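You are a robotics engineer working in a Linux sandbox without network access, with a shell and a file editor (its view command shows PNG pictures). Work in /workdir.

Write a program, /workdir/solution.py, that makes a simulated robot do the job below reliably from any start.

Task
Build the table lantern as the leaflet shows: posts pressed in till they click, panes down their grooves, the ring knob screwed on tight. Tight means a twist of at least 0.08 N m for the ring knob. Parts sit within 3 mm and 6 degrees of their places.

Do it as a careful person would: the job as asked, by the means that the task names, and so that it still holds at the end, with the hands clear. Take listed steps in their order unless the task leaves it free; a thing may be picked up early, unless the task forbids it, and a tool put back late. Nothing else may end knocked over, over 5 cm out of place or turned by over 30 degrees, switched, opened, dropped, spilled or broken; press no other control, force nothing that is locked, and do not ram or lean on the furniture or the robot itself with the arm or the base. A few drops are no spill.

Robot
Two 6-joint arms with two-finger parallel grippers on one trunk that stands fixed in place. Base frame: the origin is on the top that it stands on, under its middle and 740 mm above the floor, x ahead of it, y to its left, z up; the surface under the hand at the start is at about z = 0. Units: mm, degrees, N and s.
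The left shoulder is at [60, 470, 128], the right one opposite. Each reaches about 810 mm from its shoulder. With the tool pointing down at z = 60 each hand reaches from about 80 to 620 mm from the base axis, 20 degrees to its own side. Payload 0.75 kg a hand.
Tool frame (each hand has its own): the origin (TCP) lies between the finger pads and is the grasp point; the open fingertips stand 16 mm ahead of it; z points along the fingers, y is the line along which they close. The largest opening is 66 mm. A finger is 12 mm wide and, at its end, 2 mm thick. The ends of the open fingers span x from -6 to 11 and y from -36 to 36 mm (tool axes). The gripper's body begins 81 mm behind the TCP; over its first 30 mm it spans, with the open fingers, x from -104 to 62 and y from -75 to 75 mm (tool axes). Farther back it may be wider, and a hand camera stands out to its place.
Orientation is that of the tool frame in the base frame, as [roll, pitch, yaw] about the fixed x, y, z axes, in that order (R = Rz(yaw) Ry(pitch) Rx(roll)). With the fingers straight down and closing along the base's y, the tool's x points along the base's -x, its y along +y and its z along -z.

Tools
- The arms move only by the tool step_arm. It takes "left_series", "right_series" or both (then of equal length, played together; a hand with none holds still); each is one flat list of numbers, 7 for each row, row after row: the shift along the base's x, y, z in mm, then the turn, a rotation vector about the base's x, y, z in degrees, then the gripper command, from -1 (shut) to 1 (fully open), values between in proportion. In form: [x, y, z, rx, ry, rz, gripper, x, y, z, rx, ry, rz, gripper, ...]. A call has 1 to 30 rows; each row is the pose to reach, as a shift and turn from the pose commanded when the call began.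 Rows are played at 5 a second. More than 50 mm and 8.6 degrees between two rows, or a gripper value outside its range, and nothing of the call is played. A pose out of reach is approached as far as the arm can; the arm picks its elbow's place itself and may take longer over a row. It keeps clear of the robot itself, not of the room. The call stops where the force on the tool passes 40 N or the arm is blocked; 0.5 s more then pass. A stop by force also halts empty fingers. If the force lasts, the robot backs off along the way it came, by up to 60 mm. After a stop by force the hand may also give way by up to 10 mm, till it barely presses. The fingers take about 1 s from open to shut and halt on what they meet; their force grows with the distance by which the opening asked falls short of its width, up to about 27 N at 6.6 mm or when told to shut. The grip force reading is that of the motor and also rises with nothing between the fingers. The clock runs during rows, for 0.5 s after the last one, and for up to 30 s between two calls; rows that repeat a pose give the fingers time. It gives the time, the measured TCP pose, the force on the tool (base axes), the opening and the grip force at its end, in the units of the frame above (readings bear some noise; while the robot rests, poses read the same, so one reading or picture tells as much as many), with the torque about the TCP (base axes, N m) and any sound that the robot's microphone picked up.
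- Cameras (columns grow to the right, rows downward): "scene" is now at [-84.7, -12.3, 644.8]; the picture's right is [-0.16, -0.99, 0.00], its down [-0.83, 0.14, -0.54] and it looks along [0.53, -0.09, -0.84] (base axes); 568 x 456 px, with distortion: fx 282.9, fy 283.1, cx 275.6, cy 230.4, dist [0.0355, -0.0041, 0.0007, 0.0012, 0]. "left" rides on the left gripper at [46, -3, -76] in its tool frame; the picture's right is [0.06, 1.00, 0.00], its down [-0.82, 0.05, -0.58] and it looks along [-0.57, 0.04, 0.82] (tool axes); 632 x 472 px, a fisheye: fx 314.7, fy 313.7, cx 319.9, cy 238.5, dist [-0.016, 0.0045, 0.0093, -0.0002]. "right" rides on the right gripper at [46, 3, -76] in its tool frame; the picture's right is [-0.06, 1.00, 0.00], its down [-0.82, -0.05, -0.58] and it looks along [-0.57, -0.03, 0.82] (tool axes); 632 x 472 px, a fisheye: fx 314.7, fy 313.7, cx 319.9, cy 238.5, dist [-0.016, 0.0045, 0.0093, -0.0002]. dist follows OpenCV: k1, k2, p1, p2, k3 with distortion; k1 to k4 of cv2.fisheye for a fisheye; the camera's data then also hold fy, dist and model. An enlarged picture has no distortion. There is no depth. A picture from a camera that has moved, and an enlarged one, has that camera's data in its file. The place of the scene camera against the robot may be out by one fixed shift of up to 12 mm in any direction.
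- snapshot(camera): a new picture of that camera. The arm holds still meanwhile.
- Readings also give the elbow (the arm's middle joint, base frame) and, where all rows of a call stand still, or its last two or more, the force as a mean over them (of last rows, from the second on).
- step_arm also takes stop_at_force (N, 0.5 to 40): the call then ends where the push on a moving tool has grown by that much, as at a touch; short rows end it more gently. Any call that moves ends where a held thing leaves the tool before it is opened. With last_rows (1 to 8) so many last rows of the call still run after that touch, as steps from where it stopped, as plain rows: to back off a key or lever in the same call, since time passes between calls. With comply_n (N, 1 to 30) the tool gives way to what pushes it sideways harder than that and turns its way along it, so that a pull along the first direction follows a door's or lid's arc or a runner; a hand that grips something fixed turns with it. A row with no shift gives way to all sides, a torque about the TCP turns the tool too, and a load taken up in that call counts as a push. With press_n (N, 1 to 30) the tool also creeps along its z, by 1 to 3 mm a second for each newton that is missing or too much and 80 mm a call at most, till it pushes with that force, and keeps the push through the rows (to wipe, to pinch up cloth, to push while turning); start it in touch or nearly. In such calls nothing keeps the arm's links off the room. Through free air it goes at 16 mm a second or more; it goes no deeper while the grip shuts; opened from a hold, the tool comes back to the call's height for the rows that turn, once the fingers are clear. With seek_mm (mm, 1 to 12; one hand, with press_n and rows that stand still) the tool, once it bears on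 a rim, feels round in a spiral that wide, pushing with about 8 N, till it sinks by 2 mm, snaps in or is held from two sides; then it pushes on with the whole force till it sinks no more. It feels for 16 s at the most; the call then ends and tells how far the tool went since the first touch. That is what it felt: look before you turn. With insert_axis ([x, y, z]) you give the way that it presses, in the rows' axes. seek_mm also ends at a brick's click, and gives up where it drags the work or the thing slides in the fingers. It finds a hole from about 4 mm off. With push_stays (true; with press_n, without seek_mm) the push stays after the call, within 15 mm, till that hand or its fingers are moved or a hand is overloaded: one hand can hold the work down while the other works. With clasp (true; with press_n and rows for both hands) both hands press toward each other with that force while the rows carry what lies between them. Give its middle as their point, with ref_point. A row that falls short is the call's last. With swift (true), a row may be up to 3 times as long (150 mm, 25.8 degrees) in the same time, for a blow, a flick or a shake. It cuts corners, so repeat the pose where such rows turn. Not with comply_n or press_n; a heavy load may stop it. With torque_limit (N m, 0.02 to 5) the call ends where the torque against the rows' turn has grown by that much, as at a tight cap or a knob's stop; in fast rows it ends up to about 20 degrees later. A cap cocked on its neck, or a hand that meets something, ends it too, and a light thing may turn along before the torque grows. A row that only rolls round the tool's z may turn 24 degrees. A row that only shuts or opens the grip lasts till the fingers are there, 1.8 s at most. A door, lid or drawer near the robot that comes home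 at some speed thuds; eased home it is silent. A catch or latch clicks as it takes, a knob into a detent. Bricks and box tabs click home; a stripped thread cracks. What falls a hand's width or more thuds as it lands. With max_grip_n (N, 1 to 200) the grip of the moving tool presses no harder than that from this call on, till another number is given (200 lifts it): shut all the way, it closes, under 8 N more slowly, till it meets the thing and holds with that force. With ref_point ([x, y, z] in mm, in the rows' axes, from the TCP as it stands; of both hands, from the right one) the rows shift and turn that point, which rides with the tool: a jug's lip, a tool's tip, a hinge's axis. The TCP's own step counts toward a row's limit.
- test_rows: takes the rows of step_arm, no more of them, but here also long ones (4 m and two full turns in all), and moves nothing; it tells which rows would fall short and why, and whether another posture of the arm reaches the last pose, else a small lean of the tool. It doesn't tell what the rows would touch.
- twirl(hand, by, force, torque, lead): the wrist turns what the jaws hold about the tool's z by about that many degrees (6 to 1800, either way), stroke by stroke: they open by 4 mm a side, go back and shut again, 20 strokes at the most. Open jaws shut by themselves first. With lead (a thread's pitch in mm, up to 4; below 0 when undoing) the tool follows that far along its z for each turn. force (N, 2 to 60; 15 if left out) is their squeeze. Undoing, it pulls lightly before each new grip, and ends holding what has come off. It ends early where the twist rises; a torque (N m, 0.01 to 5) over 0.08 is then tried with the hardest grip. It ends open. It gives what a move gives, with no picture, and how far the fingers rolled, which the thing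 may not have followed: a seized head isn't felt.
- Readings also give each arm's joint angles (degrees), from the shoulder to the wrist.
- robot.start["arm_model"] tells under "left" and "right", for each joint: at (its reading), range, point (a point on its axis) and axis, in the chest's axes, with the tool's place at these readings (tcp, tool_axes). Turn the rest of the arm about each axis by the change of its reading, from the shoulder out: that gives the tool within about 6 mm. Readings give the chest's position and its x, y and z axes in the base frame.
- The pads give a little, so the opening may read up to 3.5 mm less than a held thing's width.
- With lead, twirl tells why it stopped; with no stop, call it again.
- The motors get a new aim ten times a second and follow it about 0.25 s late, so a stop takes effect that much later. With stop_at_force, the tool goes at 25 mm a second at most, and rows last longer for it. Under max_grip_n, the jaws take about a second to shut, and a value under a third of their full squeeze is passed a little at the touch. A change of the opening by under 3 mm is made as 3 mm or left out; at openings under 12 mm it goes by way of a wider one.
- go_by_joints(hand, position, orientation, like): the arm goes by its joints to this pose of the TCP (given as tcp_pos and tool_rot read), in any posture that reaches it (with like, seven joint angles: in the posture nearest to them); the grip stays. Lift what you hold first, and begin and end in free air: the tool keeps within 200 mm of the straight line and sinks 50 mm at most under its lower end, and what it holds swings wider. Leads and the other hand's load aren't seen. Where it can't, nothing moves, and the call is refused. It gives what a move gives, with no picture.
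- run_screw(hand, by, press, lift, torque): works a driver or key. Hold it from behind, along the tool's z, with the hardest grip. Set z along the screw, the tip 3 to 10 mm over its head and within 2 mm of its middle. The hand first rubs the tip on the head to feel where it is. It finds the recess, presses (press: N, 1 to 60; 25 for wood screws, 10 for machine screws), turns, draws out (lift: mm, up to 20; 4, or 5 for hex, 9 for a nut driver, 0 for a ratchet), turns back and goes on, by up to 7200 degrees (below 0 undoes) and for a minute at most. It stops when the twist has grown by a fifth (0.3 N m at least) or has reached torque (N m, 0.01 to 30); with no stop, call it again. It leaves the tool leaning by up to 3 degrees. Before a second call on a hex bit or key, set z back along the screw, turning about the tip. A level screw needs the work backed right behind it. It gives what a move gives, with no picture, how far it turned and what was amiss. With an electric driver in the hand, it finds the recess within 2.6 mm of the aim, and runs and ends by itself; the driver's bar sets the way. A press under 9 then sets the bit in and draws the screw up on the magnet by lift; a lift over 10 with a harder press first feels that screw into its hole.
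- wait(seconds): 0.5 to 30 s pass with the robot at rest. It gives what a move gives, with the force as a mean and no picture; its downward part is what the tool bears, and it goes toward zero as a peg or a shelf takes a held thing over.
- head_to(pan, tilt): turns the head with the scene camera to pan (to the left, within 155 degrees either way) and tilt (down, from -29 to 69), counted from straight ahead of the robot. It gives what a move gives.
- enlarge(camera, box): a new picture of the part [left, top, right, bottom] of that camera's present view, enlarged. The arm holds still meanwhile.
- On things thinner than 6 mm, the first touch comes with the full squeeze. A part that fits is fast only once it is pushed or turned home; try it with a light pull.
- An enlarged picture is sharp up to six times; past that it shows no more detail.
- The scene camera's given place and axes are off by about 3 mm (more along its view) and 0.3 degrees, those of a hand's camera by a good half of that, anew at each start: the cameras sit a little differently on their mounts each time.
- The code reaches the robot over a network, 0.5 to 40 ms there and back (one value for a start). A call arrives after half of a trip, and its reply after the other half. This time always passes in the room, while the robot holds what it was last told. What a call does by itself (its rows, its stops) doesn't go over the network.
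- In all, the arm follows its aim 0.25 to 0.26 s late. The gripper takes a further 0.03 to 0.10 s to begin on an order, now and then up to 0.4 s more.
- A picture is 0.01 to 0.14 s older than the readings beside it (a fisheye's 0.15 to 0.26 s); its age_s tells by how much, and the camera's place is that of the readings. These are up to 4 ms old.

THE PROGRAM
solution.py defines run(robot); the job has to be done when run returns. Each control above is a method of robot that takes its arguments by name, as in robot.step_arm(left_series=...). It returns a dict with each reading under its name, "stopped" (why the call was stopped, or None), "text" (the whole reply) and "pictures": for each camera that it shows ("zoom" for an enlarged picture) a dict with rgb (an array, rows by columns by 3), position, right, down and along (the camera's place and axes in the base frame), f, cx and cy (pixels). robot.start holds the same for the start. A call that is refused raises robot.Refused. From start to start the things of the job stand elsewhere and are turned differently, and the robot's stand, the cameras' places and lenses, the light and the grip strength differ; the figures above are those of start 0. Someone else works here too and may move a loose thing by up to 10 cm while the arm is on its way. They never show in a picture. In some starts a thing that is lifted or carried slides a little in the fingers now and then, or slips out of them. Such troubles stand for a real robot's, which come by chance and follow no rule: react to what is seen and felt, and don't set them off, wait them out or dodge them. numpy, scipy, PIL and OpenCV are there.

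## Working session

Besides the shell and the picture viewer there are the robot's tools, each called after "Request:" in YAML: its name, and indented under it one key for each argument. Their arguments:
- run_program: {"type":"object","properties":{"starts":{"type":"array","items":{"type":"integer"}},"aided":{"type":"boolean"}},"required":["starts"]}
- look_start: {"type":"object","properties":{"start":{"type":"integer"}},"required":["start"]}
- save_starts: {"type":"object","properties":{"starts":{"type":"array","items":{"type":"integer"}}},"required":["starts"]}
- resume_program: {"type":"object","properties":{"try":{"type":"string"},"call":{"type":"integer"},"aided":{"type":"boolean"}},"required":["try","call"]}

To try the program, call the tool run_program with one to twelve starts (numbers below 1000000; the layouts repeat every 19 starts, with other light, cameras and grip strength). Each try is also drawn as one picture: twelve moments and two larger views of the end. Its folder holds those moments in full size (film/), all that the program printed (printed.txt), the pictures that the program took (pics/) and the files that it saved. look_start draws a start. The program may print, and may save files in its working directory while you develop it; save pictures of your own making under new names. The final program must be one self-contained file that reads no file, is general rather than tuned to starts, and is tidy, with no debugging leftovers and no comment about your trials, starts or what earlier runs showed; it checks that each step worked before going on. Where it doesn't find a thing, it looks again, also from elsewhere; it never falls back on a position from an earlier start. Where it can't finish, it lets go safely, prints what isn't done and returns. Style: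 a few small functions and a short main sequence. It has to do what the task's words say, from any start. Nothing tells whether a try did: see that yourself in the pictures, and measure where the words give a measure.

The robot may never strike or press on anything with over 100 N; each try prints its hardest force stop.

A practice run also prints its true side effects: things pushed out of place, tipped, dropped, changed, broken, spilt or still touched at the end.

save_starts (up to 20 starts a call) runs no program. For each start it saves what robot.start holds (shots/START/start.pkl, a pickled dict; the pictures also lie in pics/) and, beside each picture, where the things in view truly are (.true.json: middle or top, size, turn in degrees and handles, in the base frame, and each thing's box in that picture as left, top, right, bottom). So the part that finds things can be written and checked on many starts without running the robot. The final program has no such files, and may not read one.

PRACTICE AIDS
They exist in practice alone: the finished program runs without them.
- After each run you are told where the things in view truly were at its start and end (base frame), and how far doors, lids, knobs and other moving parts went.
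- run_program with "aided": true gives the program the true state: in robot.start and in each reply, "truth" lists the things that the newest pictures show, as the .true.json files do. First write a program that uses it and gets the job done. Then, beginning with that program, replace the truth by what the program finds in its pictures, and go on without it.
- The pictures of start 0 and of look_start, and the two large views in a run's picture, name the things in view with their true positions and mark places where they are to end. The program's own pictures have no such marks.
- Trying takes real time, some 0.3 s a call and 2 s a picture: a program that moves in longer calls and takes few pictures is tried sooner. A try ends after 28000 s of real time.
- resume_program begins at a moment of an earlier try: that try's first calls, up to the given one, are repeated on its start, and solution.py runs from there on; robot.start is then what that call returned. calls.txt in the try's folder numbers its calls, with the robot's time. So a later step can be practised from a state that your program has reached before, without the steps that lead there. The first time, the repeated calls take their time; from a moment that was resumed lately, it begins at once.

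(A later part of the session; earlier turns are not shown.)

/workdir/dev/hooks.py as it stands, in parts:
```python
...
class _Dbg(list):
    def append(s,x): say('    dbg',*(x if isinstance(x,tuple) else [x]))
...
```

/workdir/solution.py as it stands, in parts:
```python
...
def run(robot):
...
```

View /workdir/runs/054_start73/film.png

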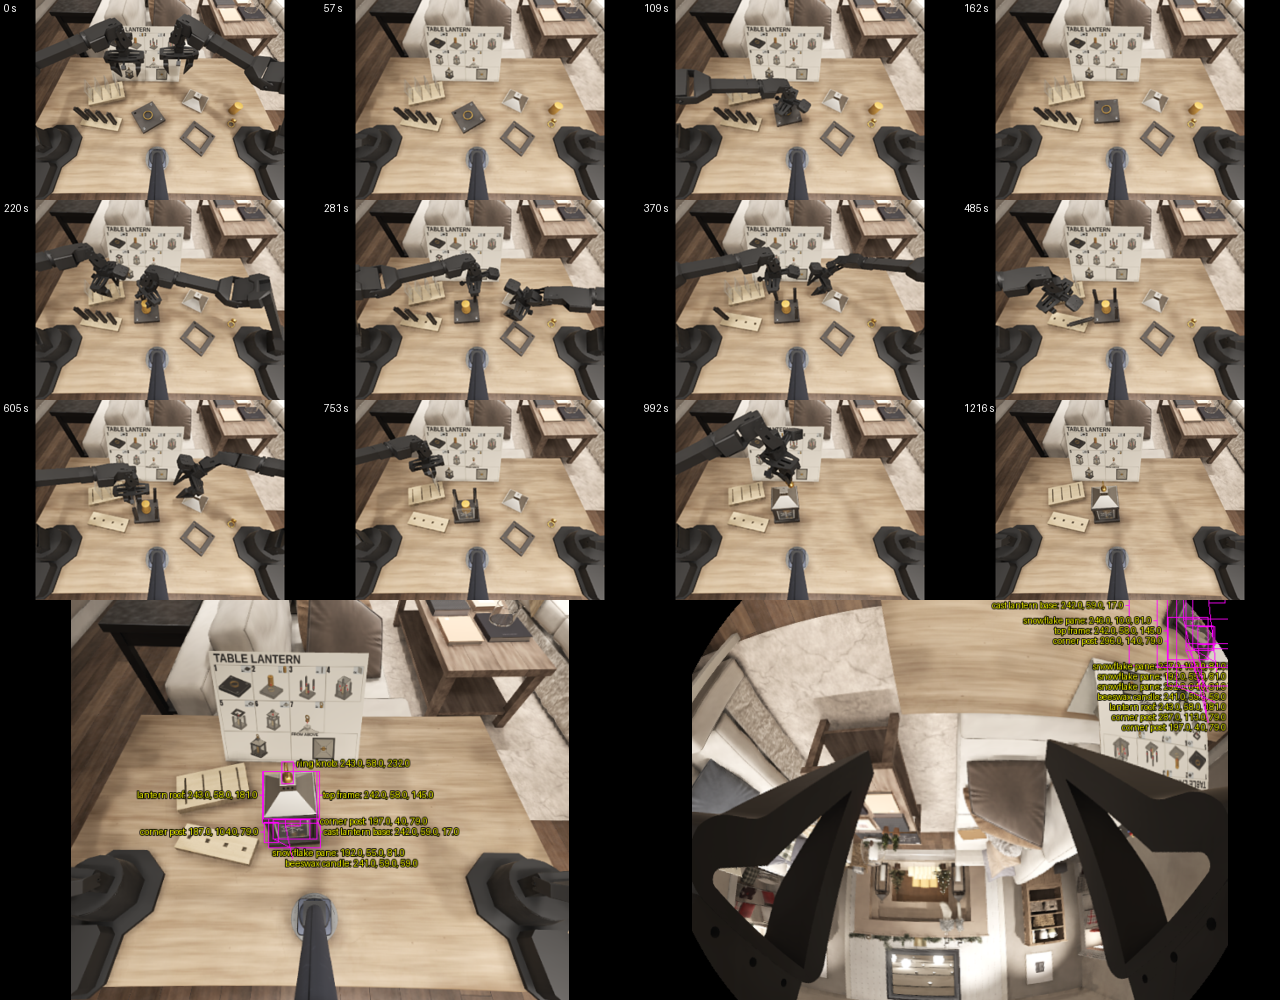

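```bash
cd /workdir && grep -v -E "^[0-9]+ [0-9.]+ s [a-z_]+$" runs/054_start73/calls.txt | head; sed -n '520,706p' runs/054_start73/calls.txt | awk '{printf "%s:%s:%s ", $1,$2,substr($4,1,4)}'; echo; ls runs/054_start73/film; ls runs/054_start73/pics | wc -l; ls runs/054_start73/pics | tail -8; cat dev/hooks.py | head -80
```

```text
520:1024.6:step 521:1025.5:step 522:1026.5:step 523:1027.3:step 524:1029.0:step 525:1029.8:step 526:1030.5:step 527:1031.4:step 528:1032.1:step 529:1033.0:step 530:1033.8:step 531:1034.5:step 532:1035.2:step 533:1036.0:step 534:1036.7:step 535:1038.9:step 536:1041.0:step 537:1041.0:enla 538:1042.9:step 539:1043.6:step 540:1045.7:step 541:1046.5:step 542:1047.2:step 543:1048.1:step 544:1048.8:step 545:1049.7:step 546:1050.5:step 547:1051.2:step 548:1051.9:step 549:1052.7:step 550:1053.4:step 551:1055.1:step 552:1057.4:step 553:1057.4:enla 554:1058.8:step 555:1059.7:step 556:1061.5:step 557:1062.2:step 558:1062.9:step 559:1063.7:step 560:1064.5:step 561:1065.3:step 562:1066.2:step 563:1067.0:step 564:1067.8:step 565:1068.5:step 566:1069.2:step 567:1071.4:step 568:1073.5:step 569:1073.5:enla 570:1075.1:step 571:1075.8:step 572:1077.6:step 573:1078.3:step 574:1079.0:step 575:1079.8:step 576:1080.5:step 577:1081.2:step 578:1082.0:step 579:1082.7:step 580:1083.5:step 581:1084.2:step 582:1085.0:step 583:1086.8:step 584:1088.9:step 585:1088.9:enla 586:1090.7:step 587:1091.6:step 588:1092.4:step 589:1094.1:step 590:1094.8:step 591:1095.6:step 592:1096.3:step 593:1097.0:step 594:1097.8:step 595:1098.5:step 596:1099.2:step 597:1100.0:step 598:1100.7:step 599:1101.4:step 600:1102.2:step 601:1103.9:step 602:1106.1:step 603:1106.1:enla 604:1107.5:step 605:1108.3:step 606:1110.0:step 607:1110.8:step 608:1111.5:step 609:1112.2:step 610:1113.0:step 611:1113.7:step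 612:1114.4:step 613:1115.2:step 614:1115.9:step 615:1116.8:step 616:1117.6:step 617:1119.1:step 618:1121.2:step 619:1121.3:enla 620:1122.9:step 621:1123.7:step 622:1125.4:step 623:1126.2:step 624:1126.9:step 625:1127.6:step 626:1128.4:step 627:1129.1:step 628:1129.9:step 629:1130.7:step 630:1131.4:step 631:1132.2:step 632:1132.9:step 633:1134.8:step 634:1137.0:step 635:1137.0:enla 636:1138.5:step 637:1139.5:step 638:1140.2:step 639:1142.0:step 640:1142.7:step 641:1143.4:step 642:1144.2:step 643:1144.9:step 644:1145.7:step 645:1146.4:step 646:1147.1:step 647:1147.9:step 648:1148.6:step 649:1149.3:step 650:1151.1:step 651:1153.2:step 652:1153.3:enla 653:1155.0:step 654:1155.8:step 655:1157.5:step 656:1158.4:step 657:1159.1:step 658:1159.9:step 659:1160.7:step 660:1161.4:step 661:1162.1:step 662:1162.9:step 663:1163.6:step 664:1164.3:step 665:1165.1:step 666:1166.0:step 667:1167.8:step 668:1169.9:step 669:1169.9:enla 670:1171.6:step 671:1172.3:step 672:1174.1:step 673:1174.8:step 674:1175.6:step 675:1176.3:step 676:1177.0:step 677:1177.8:step 678:1178.6:step 679:1179.3:step 680:1180.2:step 681:1180.9:step 682:1181.7:step 683:1183.2:step 684:1185.3:step 685:1185.4:enla 686:1186.8:step 687:1187.8:step 688:1188.7:step 689:1189.5:step 690:1191.2:step 691:1192.0:step 692:1192.7:step 693:1193.4:step 694:1194.2:step 695:1194.9:step 696:1195.8:step 697:1196.5:step 698:1197.3:step 699:1198.2:step 700:1199.8:step 701:1201.1:step 702:1201.2:enla 703:1202.1:enla 704:1210.2:step 705:1211.5:step 706:1215.8:step 
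00_0s.png
01_57s.png
02_109s.png
03_162s.png
04_220s.png
05_281s.png
06_370s.png
07_485s.png
08_605s.png
09_753s.png
10_992s.png
11_1216s.png
382
715_zoom.json
715_zoom.png
731_zoom.json
731_zoom.png
748_zoom.json
748_zoom.png
749_zoom.json
749_zoom.png
# ---- development hooks (never part of the final file)
import pickle as _pk, os as _os, time as _time, sys as _sys, traceback as _tb
np.set_printoptions(precision=1,suppress=True,linewidth=220)
LOG=[];CALLS=[0];_t0=_time.time();_F=[None]
def say(*a):
    if _F[0] is None: _F[0]=open('log.txt','w') if 'runs' in _os.getcwd() else _sys.stdout
    print(*a,file=_F[0],flush=True)
class _Dbg(list):
    def append(s,x): say('    dbg',*(x if isinstance(x,tuple) else [x]))
DBG=_Dbg()
class Counted:
    def __init__(s,robot): s._r=robot;s.start=robot.start;s.Refused=robot.Refused;s.truth=robot.start.get('truth');s.clock=0
    def __getattr__(s,n):
        if n.startswith('__'): raise AttributeError(n)
        f=getattr(s._r,n)
        def g(**k):
            try: r=f(**k)
            except s.Refused as e: CALLS[0]+=1;say('   !! refused',n,e);raise
            CALLS[0]+=1
            if r.get('truth'): s.truth=r['truth']
            s.clock=r.get('clock',s.clock)
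            if r.get('stopped') or 'out of reach' in r.get('text',''): say('   !!',n,r.get('stopped'),[l[:200] for l in r['text'].split('\n') if 'out of reach' in l])
            snd=[l for l in r.get('text','').split('\n') if 'heard' in l]
            if snd: say('   ~~',snd)
            return r
        return g
def _draw(view,shape,T,others,name):
    im=((view.rgb/255.)**0.7*255).astype(np.uint8)[:,:,::-1].copy()
    s=visible(view,shape,T,others,1500)
    if len(s[0]):
        d=misfit(view,s,T[None],False)[0]
        for p,e in zip(view.project(apply(T,s[0])),d): cv2.circle(im,tuple(np.rint(p).astype(int)),0 if e<1.5 else 1,(0,255,0) if e<1.5 else (0,0,255),-1)
    cv2.putText(im,name,(65,18),0,.55,(0,255,255),1)
    _os.makedirs('fits',exist_ok=True);cv2.imwrite('fits/'+name.split(' ')[0]+'.jpg',im,[1,88]);return len(s[0])
_fit=fit;_last=[]
def fit(view,shape,T,cov,others,*a):
    f=_fit(view,shape,T,cov,others,*a)
    if not a: _last.append(f.score)
    _V[:]=view,shape,others;return f
_V=[]
_learn=Camera.learn
def learn(self,thing,f,*a):
    if f.pose is None: say('  not found',thing.name);return False
    C=self.belief.error(self,thing);t=twist_of(inv(thing.pose)@f.pose);view,shape,others=_V;sc='/'.join('%.2f'%x for x in _last);_last.clear()
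    if f.score==0: say(f'  [--- c{CALLS[0]}] {self.name}>{thing.name} hidden');return False
    n=_draw(view,shape,f.pose,others,f'{len(LOG):03d} {self.name} {thing.name} {f.score:.2f}');r=_learn(self,thing,f,*a)
    say(f'  [{len(LOG):03d} c{CALLS[0]}] {self.name}>{thing.name} {sc or "%.2f"%f.score} n{n} d{t} chi{t@inv(C+spread(.2,.1))@t:.0f} sd{np.sqrt(np.diag(self.belief.error(self,thing)))}'+('' if r else ' NO'))
    LOG.append(0);return r
Camera.learn=learn
def _wrap(name,before=None,after=None):
    f=globals()[name]
    def g(*a,**k):
        if before: before(*a,**k)
        r=f(*a,**k)
        if after: after(r,*a,**k)
        return r
    globals()[name]=g
def _ft(h): return h.reply[h.name+'_force'],h.reply[h.name+'_ft_torque']
def _stamp(): return f'c{CALLS[0]} t{_B[0].left.robot.clock:.0f} r{_time.time()-_t0:.0f}'
_B=[None];_N=[0]
def _inst(b,parts,seat,place):
    _N[0]=1+sum(p.parent in (b.base,b.roof) and p not in parts for p in b.everything if p is not b.base);save(b,'%02d_c%d'%(_N[0],CALLS[0]));say('==',_N[0],parts[0].name,_stamp())
_wrap('install',_inst)
_wrap('move_base',lambda b:(save(b,'00_c%d'%CALLS[0]),say('== base',_stamp())))
_wrap('choose',None,lambda r,*a:say(' way %.1f'%r[0].cost,[(h.hand.name,twist_of(h.pose).round().tolist()) for h in r[0].holds]))
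_wrap('choose_site',None,lambda r,h,b,s:say(' site',twist_of(r),'from',twist_of(b.pose),_stamp()))
_wrap('grab',None,lambda r,p,H,seen:say(' grabbed gap',H[0].gap,'hold err',twist_of(inv(H[2])@inv(p.local)),'grip',H[0].reply[H[0].name+'_grip_force']))
_wrap('pick',None,lambda r,p,H:say(' lifted',H[0].gap,*_ft(H[0]),_stamp()))
_wrap('line_up',None,lambda r,h,p,s,pl,z:say(' hover',offset(p,s,pl),'q',h.q))
_wrap('enter',None,lambda r,h,p,s,pl:say(' enter',r,offset(p,s,pl),*_ft(h)))
_wrap('put_in',lambda b,h,p,s,pl:(save(b,'%02dp_c%d'%(_N[0],CALLS[0])),say(' put_in',_stamp())),lambda r,b,h,p,s,pl:say(' down',offset(p,s,pl),*_ft(h),h.gap))
_wrap('free_hands',lambda b:(save(b,'free_c%d'%CALLS[0]),say(' FREE',[(h.name,h.gap,h.pose[:3,3]) for h in b.hands if h.load],_stamp())))
_wrap('find',None,lambda r,b,*a:say(' found',*[f'{p.name[:6]}{p.pose[:3,3].round().astype(int)}' for p in b.everything if p.kind is not LEAFLET and p.parent is None]))
_wrap('search',None,lambda r,*a:r[1].score<.63 and say('   search best %.2f'%r[1].score,None if r[0] is None else r[0][:3,3]))
_wrap('inspect',lambda b,p:say(' inspect',p.name,p.parent and p.parent.name,apply(p.pose,p.shape.middle),p.pose[:3,2]*100,'truth',[(t['centre'],t['yaw'],t['tilt']) for t in getattr(b[0].robot,'truth',None) or [] if p.name in t['name'] and norm(np.subtract(t['centre'],apply(p.pose,p.shape.middle)))<45]),lambda r,b,p:say(' inspected',r,apply(p.pose,p.shape.middle),p.pose[:3,2]*100,_stamp()))
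_wrap('shove',lambda h,p:(save(_B[0],'shove_c%d'%CALLS[0]),say(' shove',apply(p.pose,p.shape.middle),_stamp())),lambda r,h,p:say(' shoved to',apply(p.pose,p.shape.middle),_stamp()))
_wrap('peer',None,lambda r,h,*a,**k:say(' peer',h.name,h.q))
_Ti=Trouble.__init__
def _ti(s,*a): say(' TROUBLE',*a,'c%d'%CALLS[0]);_Ti(s,*a)
Trouble.__init__=_ti
```

```bash
cd /workdir && sed -n 1660,1790p solution.py
```

```text
NUDGES = (0, 0), (0, 0), (0, 2), (0, -2), (2, 0), (-2, 0)    # mm beside its place at which a part is tried


def offset(part, seat, place):
    """The part's twist from its place on the seat."""
    return twist_of(inv(seat.pose @ place) @ part.pose)


def lowering(hand, part, mm):
    """The turn of the shoulder that lowers the part by so much."""
    return SHOULDER * np.degrees(mm / norm((part.pose[:3, 3] - hand.linkage.shoulder)[:2]))


def line_up(hand, part, seat, place, height):
    """Holds the part this high over what takes it, so that the shoulder alone will lower it to its entry."""
    kind = part.kind
    q = hand.reach(seat.pose @ place @ shift(z=kind.entry) @ inv(part.local))
    hand.settle(hand.pose_at(q - lowering(hand, part, kind.clear - kind.entry + height)), apply(part.local, [0, 0, kind.foot]))


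def enter(hand, part, seat, place):
    """Lowers the part through its entry, at first by the shoulder alone, so that the other joints stay
    where they stick; tells whether it went in."""
    drop = max(offset(part, seat, place)[2] - part.kind.entry + 4, 2)
    arc = np.linspace(hand.q, hand.q + lowering(hand, part, drop), int(drop / 2) + 1)[1:]
    end = seat.pose @ place @ shift(z=part.kind.entry - 10) @ inv(part.local)
    onward = [] if part.kind is KNOB else hand.straight(hand.pose_at(arc[-1]), end, 3)
    hand.follow([*arc, arc[-1], *onward], free=False)
    return offset(part, seat, place)[2] < part.kind.entry - (1 if part.kind is KNOB else 4.5)


def put_in(bench, hand, part, seat, place):
    """Brings the held part over its place, watched by the other hand's camera too, and slides it home."""
    kind, above = part.kind, seat.pose @ place @ shift(z=part.kind.clear)
    travel(hand, hand.reach(above @ inv(part.local)) - 3 * SHOULDER)
    check_hold(part)
    watch(hand.other, part, above, [0, 0, 10])
    for nudge in NUDGES:
        aim = place @ shift(*nudge)
        part.doubt(part.in_fingers([1.5, 0.1, 1.5], [0.2, 1.5, 0.2]))
        confirm(bench, [hand, hand.other], seat, part)
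        line_up(hand, part, seat, aim, 5)
        for camera in (hand.camera, hand.other.camera):
            camera.look(seat, part)
        line_up(hand, part, seat, aim, 4)
        hand.heard = ''
        if enter(hand, part, seat, aim):
            break
        hand.line(seat.pose @ place @ shift(z=kind.clear + 7) @ inv(part.local), 5)
        check_hold(part)
    else:
        raise Trouble(f'the {part.name} does not enter')
    for z in [z for z in (80, 40, -2) if z < kind.entry and kind is not KNOB]:
        hand.line(seat.pose @ aim @ shift(z=z) @ inv(part.local), 4, free=False)
        if offset(part, seat, place)[2] > z + (14 if kind is PANE else 7):    # a pane slides the last bit by itself
            raise Trouble(f'the {part.name} sticks')


def press_home(hand, post):
    """Bears down on the post, harder each time, till it clicks."""
    for newtons in (10, 14, 18, 22, 26):
        if 'snap' not in hand.heard and 'click' not in hand.heard:
            aim, lean = hand.aim, hand.lean(newtons, post.local[:3, 3])
            hand.play([aim + share * lean for share in (0.3, 0.6, 0.8, 0.9, 1, 1, 1, 1, 0.6, 0.3, 0)])
    if 'snap' not in hand.heard and 'click' not in hand.heard:
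        raise Trouble('a post does not click')


def regrip(hand, knob, roof, place):
    """Lets go of the ring, rolls back by half a turn and pinches it again."""
    hold, before = knob.hold, yaw_of(inv(roof.pose) @ knob.pose)
    hand.grip(46)
    height = np.clip(offset(knob, roof, place)[2] - 0.5, 0, 6.4)
    knob.leave(roof, place @ shift(z=height) @ turn(z=before + 180), spread([0.3, 0.3, 1], [0.5, 0.5, 3]))
    hand.spin(-180)
    hand.camera.look(roof, knob)
    for _ in range(3):
        hand.settle(knob.pose @ hold.pose, (0, 0, 0), 1.2)
        hand.relax()
        if abs(offset(hand, knob, hold.pose)[2]) < 2.5:
            break
    close_on(knob, hold)
    hand.relax(hand.lean(2, PAD))


def screw_on(hand, knob, roof, place):
    """Turns the knob down its stud till it is tight."""
    hand.relax(hand.lean(2, PAD))
    for step in range(200):
        if hand.joints.reading[5] > 150:
            regrip(hand, knob, roof, place)
        hand.spin(20)
        knob.started = True
        if abs(hand.torque[2]) > 0.3:
            return
    raise Trouble('the knob does not get tight')


def let_go(hand, part, seat, place):
    """Opens and withdraws."""
    grip = part.hold.grip
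    hand.relax()
    hand.grip(grip.opening)
    part.leave(seat, place, spread([1, 1, 2], [1, 1, 15]) if part.kind is KNOB else spread(1, 1))
    hand.line(hand.pose @ shift(z=-grip.depth), 12, hold=2)


def install(bench, parts, seat, place):
    """Puts one of these like parts in its place, going on with one that is begun, and strikes it from the list."""
    require(parts)
    park(*bench.hands)
    if parts[0].kind is CANDLE and parts[0].pose[2, 2] < 0.5 and not parts[0].hold:
        find_wick(bench, parts[0])
    begun = [part for part in parts if part.haunts]
    try:
        (_, part, chain), place = choose(bench.hands, begun or parts, seat.pose @ place)
    except Trouble:
        part = (begun or parts)[0]
        if part.kind in (CANDLE, POST, KNOB) and part.parent is None and abs(part.pose[2, 2]) < 0.7:
            shove(bench.hands, part)
        if part.kind is PANE and part.parent is None:
            scoop(bench.hands, part)
        raise
    hand, place = chain[-1].hand, inv(seat.pose) @ place
    if part.started and part.parent is seat:
        grab(part, chain[-1], [seat, part])
    else:
        if not part.hold:
            pick(part, chain[0])
        for hold in chain[1:]:
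            hand_over(part, hold)
```

```bash
cd /workdir && cat runs/054_start73/pics/749_zoom.json | head -c 800; echo; ls runs/054_start73/pics/*.png | xargs -n1 basename | tr '\n' ' '; echo; sed -n '170,520p' runs/054_start73/calls.txt | awk '{printf "%s:%d%s ", $1,$2,($4=="step_arm"?"":substr($4,1,1))}'; cat mont.py
```

```text
{"position": [235.0, -195.2, 345.0], "right": [-1.0, 0.0066, -0.0037], "down": [-0.0007, 0.4103, 0.912], "along": [0.0076, 0.912, -0.4103], "f": 951.3, "cx": 363.2, "cy": 465.2, "age_s": 0.241}
000_left.png 000_right.png 000_scene.png 005_zoom.png 010_zoom.png 011_zoom.png 012_zoom.png 013_zoom.png 014_zoom.png 015_zoom.png 016_zoom.png 017_zoom.png 018_zoom.png 019_zoom.png 022_zoom.png 024_zoom.png 029_zoom.png 031_zoom.png 036_zoom.png 039_zoom.png 048_zoom.png 051_zoom.png 054_zoom.png 057_zoom.png 065_zoom.png 068_zoom.png 071_zoom.png 074_zoom.png 080_zoom.png 081_zoom.png 086_zoom.png 087_zoom.png 096_zoom.png 097_zoom.png 098_zoom.png 099_zoom.png 106_zoom.png 107_zoom.png 112_zoom.png 115_zoom.png 121_zoom.png 122_zoom.png 125_zoom.png 126_zoom.png 130_zoom.png 131_zoom.png 133_zoom.png 134_zoom.png 142_zoom.png 143_zoom.png 148_zoom.png 151_zoom.png 158_zoom.png 159_zoom.png 161_zoom.png 162_zoom.png 170_zoom.png 171_zoom.png 176_zoom.png 179_zoom.png 185_zoom.png 186_zoom.png 192_zoom.png 193_zoom.png 205_zoom.png 206_zoom.png 210_zoom.png 213_zoom.png 222_zoom.png 223_zoom.png 224_zoom.png 225_zoom.png 226_zoom.png 227_zoom.png 228_zoom.png 229_zoom.png 230_zoom.png 232_zoom.png 236_zoom.png 238_zoom.png 239_zoom.png 240_zoom.png 241_zoom.png 242_zoom.png 243_zoom.png 244_zoom.png 245_zoom.png 246_zoom.png 249_zoom.png 252_zoom.png 255_zoom.png 259_zoom.png 262_zoom.png 265_zoom.png 274_zoom.png 275_zoom.png 277_zoom.png 278_zoom.png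 286_zoom.png 287_zoom.png 291_zoom.png 294_zoom.png 300_zoom.png 301_zoom.png 303_zoom.png 304_zoom.png 313_zoom.png 314_zoom.png 318_zoom.png 321_zoom.png 329_zoom.png 330_zoom.png 336_zoom.png 337_zoom.png 350_zoom.png 351_zoom.png 356_zoom.png 359_zoom.png 364_zoom.png 365_zoom.png 367_zoom.png 368_zoom.png 378_zoom.png 379_zoom.png 383_zoom.png 386_zoom.png 391_zoom.png 392_zoom.png 394_zoom.png 402_zoom.png 403_zoom.png 406_zoom.png 412_zoom.png 413_zoom.png 414_zoom.png 415_zoom.png 416_zoom.png 417_zoom.png 418_zoom.png 419_zoom.png 420_zoom.png 422_zoom.png 425_zoom.png 430_zoom.png 431_zoom.png 436_zoom.png 437_zoom.png 442_zoom.png 443_zoom.png 449_zoom.png 450_zoom.png 455_zoom.png 456_zoom.png 460_zoom.png 461_zoom.png 466_zoom.png 467_zoom.png 470_zoom.png 471_zoom.png 478_zoom.png 479_zoom.png 484_zoom.png 487_zoom.png 492_zoom.png 493_zoom.png 499_zoom.png 500_zoom.png 506_zoom.png 507_zoom.png 512_zoom.png 515_zoom.png 519_zoom.png 522_zoom.png 525_zoom.png 536_zoom.png 537_zoom.png 543_zoom.png 544_zoom.png 562_zoom.png 580_zoom.png 597_zoom.png 613_zoom.png 629_zoom.png 648_zoom.png 664_zoom.png 680_zoom.png 697_zoom.png 715_zoom.png 731_zoom.png 748_zoom.png 749_zoom.png 
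170:378 171:379 172:381 173:383 174:385 175:386 176:388 177:390 178:390e 179:391e 180:396 181:402 182:406 183:406e 184:408 185:410 186:410e 187:412 188:414 189:417 190:418 191:420 192:421g 193:425 194:425e 195:426e 196:426e 197:426e 198:426e 199:426e 200:426e 201:426e 202:426e 203:433 204:433e 205:439 206:444 207:444e 208:449 209:449e 210:449e 211:449e 212:449e 213:450e 214:450e 215:450e 216:450e 217:450e 218:485 219:485e 220:492 221:497 222:497e 223:499 224:501 225:501e 226:503 227:505 228:509 229:509e 230:515 231:515e 232:516 233:518 234:518e 235:520 236:521 237:522 238:524 239:525 240:531 241:533 242:538 243:538e 244:539e 245:541 246:541e 247:541e 248:544 249:545 250:548 251:549 252:550 253:552 254:552e 255:553e 256:558 257:564 258:569 259:569e 260:570 261:572 262:572e 263:574 264:576 265:583 266:589 267:589e 268:589e 269:591 270:591e 271:591e 272:595 273:597 274:600 275:603 276:604 277:605 278:607 279:607e 280:607e 281:612 282:618 283:622 284:622e 285:623 286:625 287:625e 288:627 289:627 290:629 291:631 292:639 293:645 294:645e 295:645e 296:647 297:648 298:649 299:650 300:651 301:651e 302:651e 303:652 304:653 305:654 306:655 307:656 308:659 309:662 310:664 311:667 312:668 313:670 314:672 315:672e 316:672e 317:677 318:683 319:688 320:688e 321:689 322:691 323:691e 324:693 325:695 326:704 327:709 328:709e 329:710e 330:711 331:711e 332:712e 333:713 334:717 335:719 336:722 337:725 338:725 339:727 340:729 341:729e 342:729e 343:735 344:741 345:745 346:745e 347:746 348:748 349:748e 350:750 351:752 352:758 353:758e 354:758e 355:760 356:760e 357:764 358:766 359:769 360:772 361:772 362:774 363:776 364:776e 365:777e 366:782 367:788 368:788e 369:789 370:791 371:791g 372:797 373:797e 374:797e 375:797e 376:797e 377:797e 378:797e 379:798e 380:798e 381:798e 382:815 383:815e 384:817 385:818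 386:818e 387:820 388:822 389:831 390:835 391:835e 392:836e 393:837 394:838 395:839 396:839e 397:840e 398:842 399:843 400:845 401:846 402:846e 403:847e 404:848 405:849 406:850 407:851 408:852 409:852e 410:853e 411:854 412:855 413:858 414:859 415:859e 416:860e 417:861 418:862 419:863 420:863e 421:864e 422:865 423:866 424:869 425:870 426:870e 427:870e 428:872 429:873 430:873e 431:873e 432:875 433:877 434:878 435:879 436:881 437:882 438:882e 439:883e 440:888 441:894 442:898 443:898e 444:899 445:901 446:901e 447:903 448:905 449:910 450:915 451:915e 452:916e 453:918 454:919 455:920 456:921 457:922 458:922e 459:923e 460:926 461:927 462:927 463:929 464:931 465:931e 466:931e 467:937 468:942 469:947 470:947e 471:948 472:950 473:950e 474:952 475:954 476:960 477:960e 478:967 479:969 480:969e 481:971 482:972 483:972e 484:973 485:974 486:976 487:977 488:979 489:985 490:992 491:995 492:999 493:999e 494:999e 495:1001 496:1002 497:1003 498:1004 499:1005 500:1005e 501:1006e 502:1007 503:1009 504:1010 505:1010 506:1011 507:1012 508:1013 509:1013 510:1014 511:1015 512:1016 513:1016 514:1017 515:1018 516:1019 517:1020 518:1022 519:1022e 520:1024 import sys,cv2,numpy as np
# usage: mont.py out cols scale files...
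out=sys.argv[1];cols=int(sys.argv[2]);sc=float(sys.argv[3]);fs=sys.argv[4:]
ims=[cv2.imread(f) for f in fs]
h=max(i.shape[0] for i in ims);w=max(i.shape[1] for i in ims)
T=[]
for f,i in zip(fs,ims):
    t=np.zeros((h,w,3),np.uint8);t[:i.shape[0],:i.shape[1]]=i
    t=cv2.resize(t,None,fx=sc,fy=sc,interpolation=cv2.INTER_CUBIC if sc>1 else cv2.INTER_AREA)
    cv2.putText(t,f.split('/')[-1],(3,14),0,0.45,(0,255,255),1);T.append(t)
while len(T)%cols:T.append(T[0]*0)
cv2.imwrite(out,np.vstack([np.hstack(T[i:i+cols]) for i in range(0,len(T),cols)]))
```

```bash
cd /workdir && P=runs/054_start73/pics; python3 mont.py /tmp/m73.png 3 0.65 $P/403_zoom.png $P/406_zoom.png $P/412_zoom.png $P/422_zoom.png $P/425_zoom.png $P/430_zoom.png; cat $P/406_zoom.json; echo; cat $P/425_zoom.json; echo; grep -n "^def pick" -A42 solution.py; grep -n "^def grab" -A32 solution.py
```

```text
{"position": [110.3, -257.5, 138.8], "right": [-0.7327, 0.6804, 0.0129], "down": [0.5517, 0.5828, 0.5967], "along": [0.3984, 0.4443, -0.8024], "f": 252.2, "cx": 91.0, "cy": 540.6, "age_s": 0.252}
{"position": [250.2, -183.8, 68.8], "right": [-0.7086, -0.7054, -0.0187], "down": [-0.3715, 0.3503, 0.8599], "along": [-0.6, 0.6162, -0.5102], "f": 220.0, "cx": 159.9, "cy": 471.7, "age_s": 0.253}
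1523:def pick(part, hold):
1524-    """Grips the part and lifts it clear of where it stood."""
1525-    part.haunts.append((part.parent, part.local))
1526-    part.missed.append(hold)
1527-    if part.kind is PANE and part.parent is None and not inspect([hold.hand], part):
1528-        raise Trouble('the pane is not where it was expected')
1529-    grab(part, hold, [part.parent, part] if part.parent else [part])
1530-    part.started, part.missed = False, []
1531-    hold.hand.line(shift(z=40) @ hold.hand.pose, 6, hold=2)
1532-    back_off(hold.hand)
1533-    check_hold(part)
1534-
1535-
1536-def hand_over(part, hold):
1537-    """Passes the part to the other hand in the air."""
1538-    (giver, given, _), (taker, grip, pose), random = part.hold, hold, np.random.default_rng(0)
1539-    park(taker)
1540-    meetings = poses_of(shift(300, 0, 240), np.c_[random.uniform(-130, 130, (8000, 3)),
1541-                                                  Rotation.random(8000, 0).as_rotvec(degrees=True)])
1542-    giving = np.array([meetings @ inv(part.local) @ shift(z=z) for z in (0, -60)])
1543-    getting = np.array([meetings @ pose @ shift(z=z) for z in (0, -grip.depth - 15)])
1544-    cost = effort(giver, giving) + effort(taker, getting)
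1545-    cost += meetings[:, 2, 2] < (0.8 if part.kind is PANE else -1)
1546-    best = np.argsort(cost)[:min(60, np.isfinite(cost).sum())]
1547-    room = np.minimum(clearance(giver, giver.angles(giving[:, best])),
1548-                      clearance(taker, taker.angles(getting[:, best]), grip.balls, [part])).min(0)
1549-    if not (room > 30).any():
1550-        raise Trouble(f'the hands cannot meet to pass the {part.name}')
1551-    travel(giver, giver.angles(giving[0, best[np.argmin(cost[best] + 10 * crowding(room, 30))]]))
1552-    check_hold(part)
1553-    part.doubt(part.in_fingers(0.5, 2))
1554-    if part.kind is PANE:
1555-        watch(taker, part, part.pose, part.shape.middle)
1556-        taker.camera.look(part)
1557-        grab(part, hold, [giver])
1558-    else:
1559-        giver.camera.look(part)
1560-        grab(part, hold, [part])
1561-    giver.grip(given.opening)
1562-    giver.line(giver.pose @ shift(z=-60), 12)
1563-    park(giver)
1564-
1565-
1511:def grab(part, hold, seen):
1512-    approach(part, hold, seen)
1513-    close_on(part, hold)
1514-
1515-
1516-def back_off(hand):
1517-    """Takes the hand clear of other things: up with a load, else backward."""
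1518-    for _ in range(8):
1519-        if clearance(hand, hand.q) < 8:
1520-            hand.line(shift(z=20) @ hand.pose if hand.load else hand.pose @ shift(z=-20), 7)
1521-
1522-
1523-def pick(part, hold):
1524-    """Grips the part and lifts it clear of where it stood."""
1525-    part.haunts.append((part.parent, part.local))
1526-    part.missed.append(hold)
1527-    if part.kind is PANE and part.parent is None and not inspect([hold.hand], part):
1528-        raise Trouble('the pane is not where it was expected')
1529-    grab(part, hold, [part.parent, part] if part.parent else [part])
1530-    part.started, part.missed = False, []
1531-    hold.hand.line(shift(z=40) @ hold.hand.pose, 6, hold=2)
1532-    back_off(hold.hand)
1533-    check_hold(part)
1534-
1535-
1536-def hand_over(part, hold):
1537-    """Passes the part to the other hand in the air."""
1538-    (giver, given, _), (taker, grip, pose), random = part.hold, hold, np.random.default_rng(0)
1539-    park(taker)
1540-    meetings = poses_of(shift(300, 0, 240), np.c_[random.uniform(-130, 130, (8000, 3)),
1541-                                                  Rotation.random(8000, 0).as_rotvec(degrees=True)])
1542-    giving = np.array([meetings @ inv(part.local) @ shift(z=z) for z in (0, -60)])
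1543-    getting = np.array([meetings @ pose @ shift(z=z) for z in (0, -grip.depth - 15)])
```

View /tmp/m73.png

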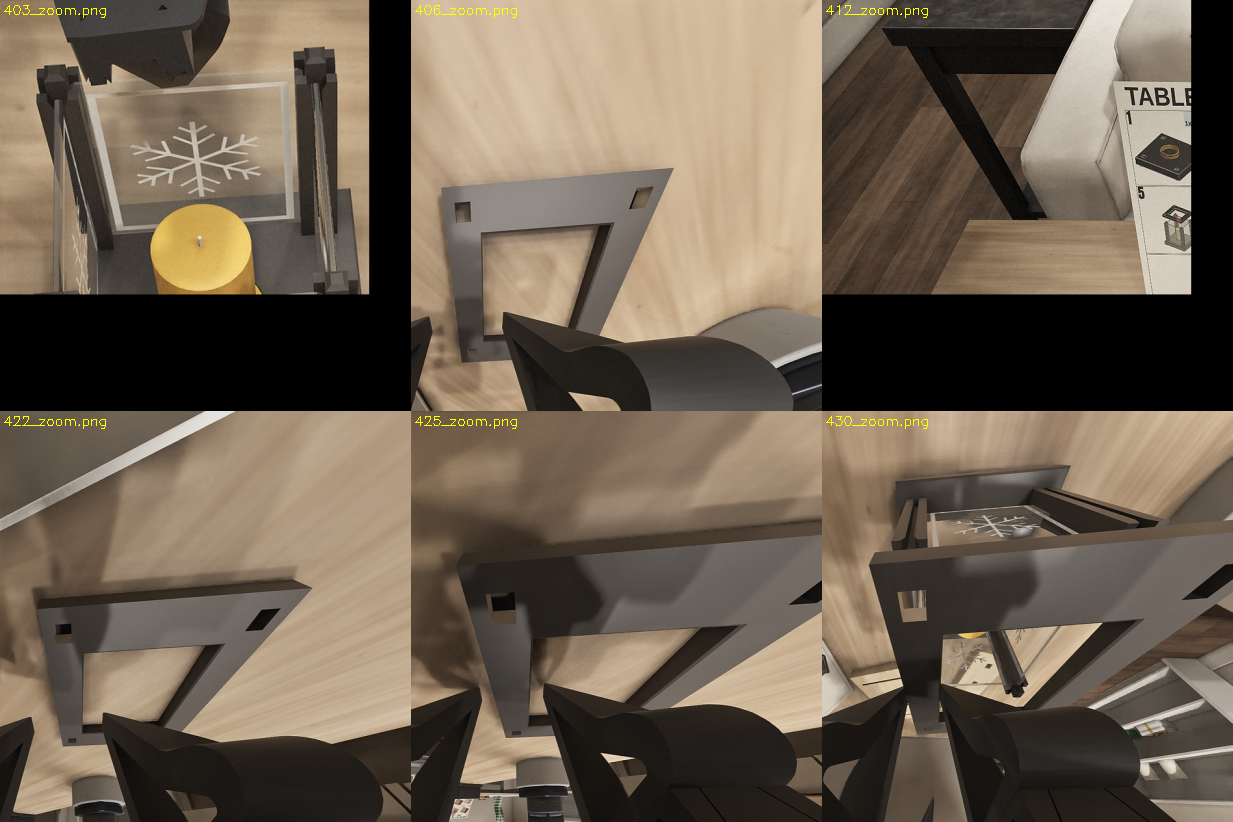

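```bash
cd /workdir && cat > /tmp/s.py <<'EOF'
import glob,os,re,subprocess
fs=[]
for s in (67,73,74,75,76,77):
    d=f'runs/054_start{s}'
    n=sorted(int(os.path.basename(p)[:3]) for p in glob.glob(d+'/pics/*_zoom.png'))
    runs=[i for i in range(1,len(n)-8) if n[i+8]-n[i]==8 and n[i]-n[i-1]>1 and n[i]>30]
    print(s,[n[i] for i in runs])
    i=runs[0]
    for k in (n[i-2],n[i-1]):
        dst=f'/tmp/{s}_{k}.png';subprocess.run(['cp',f'{d}/pics/{k:03d}_zoom.png',dst]);fs.append(dst)
subprocess.run(['python3','mont.py','/tmp/slips.png','4','0.5',*fs])
EOF
python3 /tmp/s.py
python3 - <<'EOF'
import cv2,glob,numpy as np
T=[]
for s in range(67,79):
    f=sorted(glob.glob(f'/workdir/runs/054_start{s}/film/*.png'))[-1]
    im=cv2.imread(f);h,w=im.shape[:2]
    c=cv2.resize(im[int(h*.2):int(h*.8),int(w*.2):int(w*.8)],(340,274),interpolation=cv2.INTER_CUBIC)
    cv2.putText(c,str(s),(4,18),0,.6,(0,255,255),2);T.append(c)
cv2.imwrite('/tmp/ends.png',np.vstack([np.hstack(T[i:i+4]) for i in (0,4,8)]))
EOF
md5sum solution.py runs/054_start78/solution.py; grep -n -i -E "open\(|DBG|truth|pickle|start [0-9]" solution.py
```

```text
67 [485]
73 [222, 238, 412]
74 [430]
75 [449]
76 [432]
77 [406]
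ac53267a1417fcbc6a74050cc266eee7  solution.py
ac53267a1417fcbc6a74050cc266eee7  runs/054_start78/solution.py
```

View /tmp/slips.png

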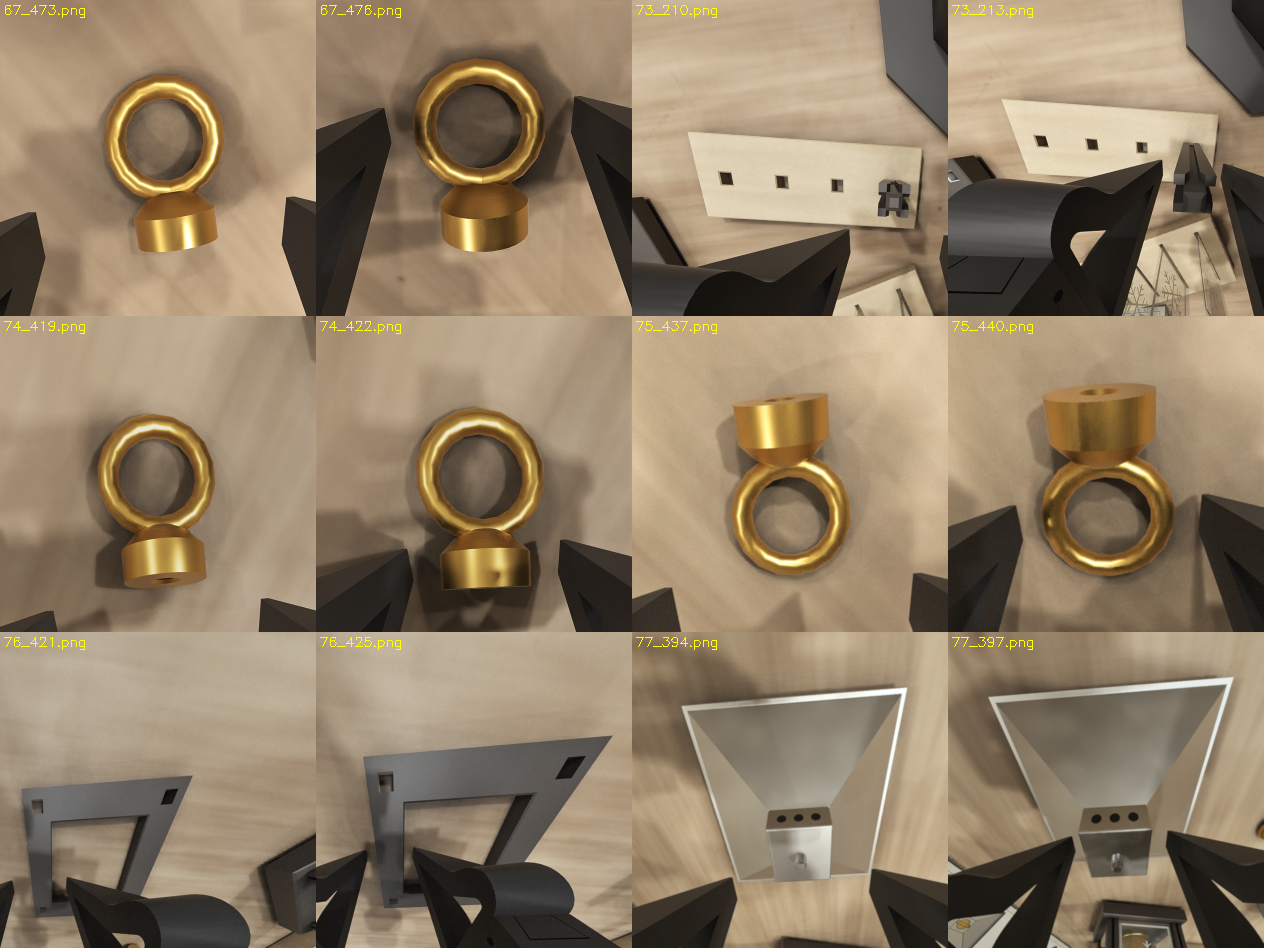

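View /tmp/ends.png

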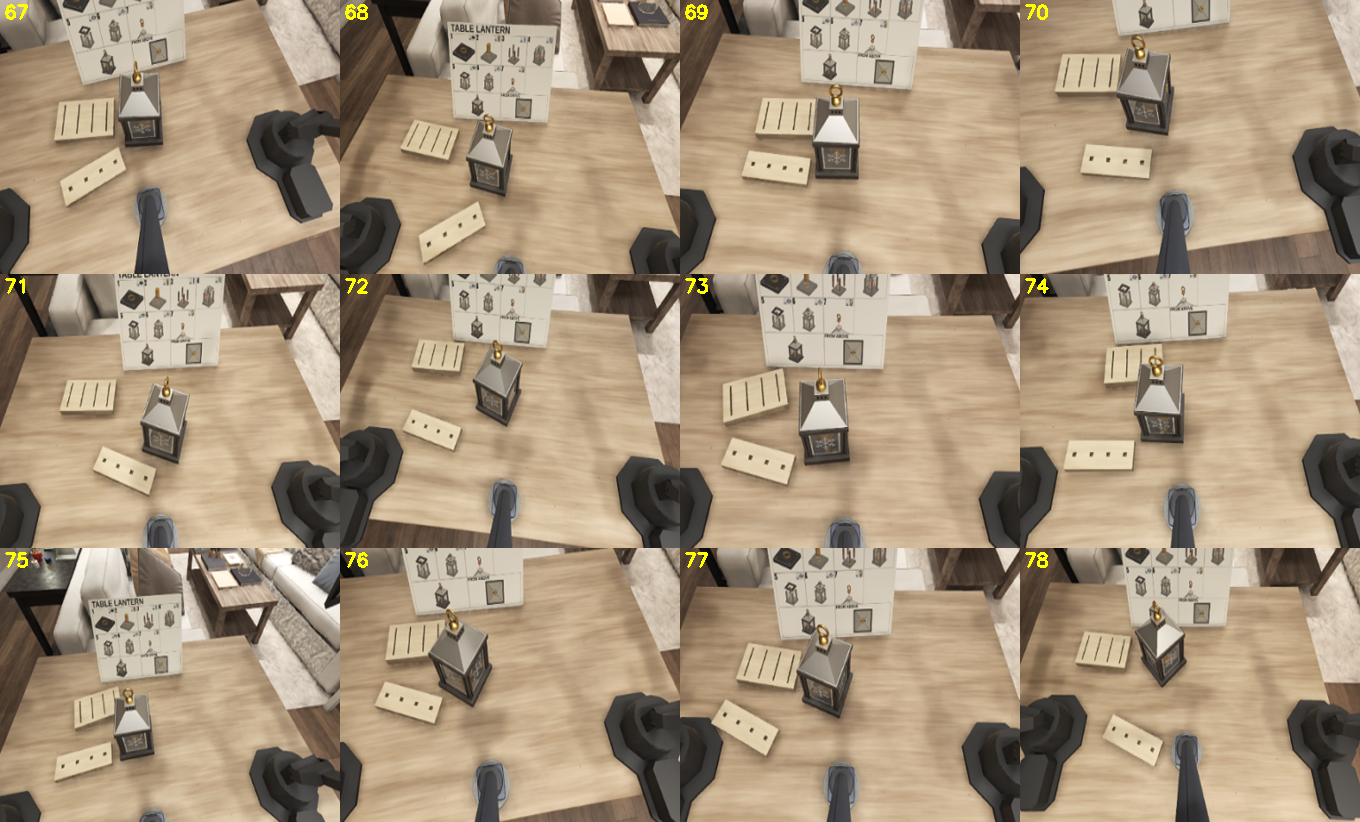

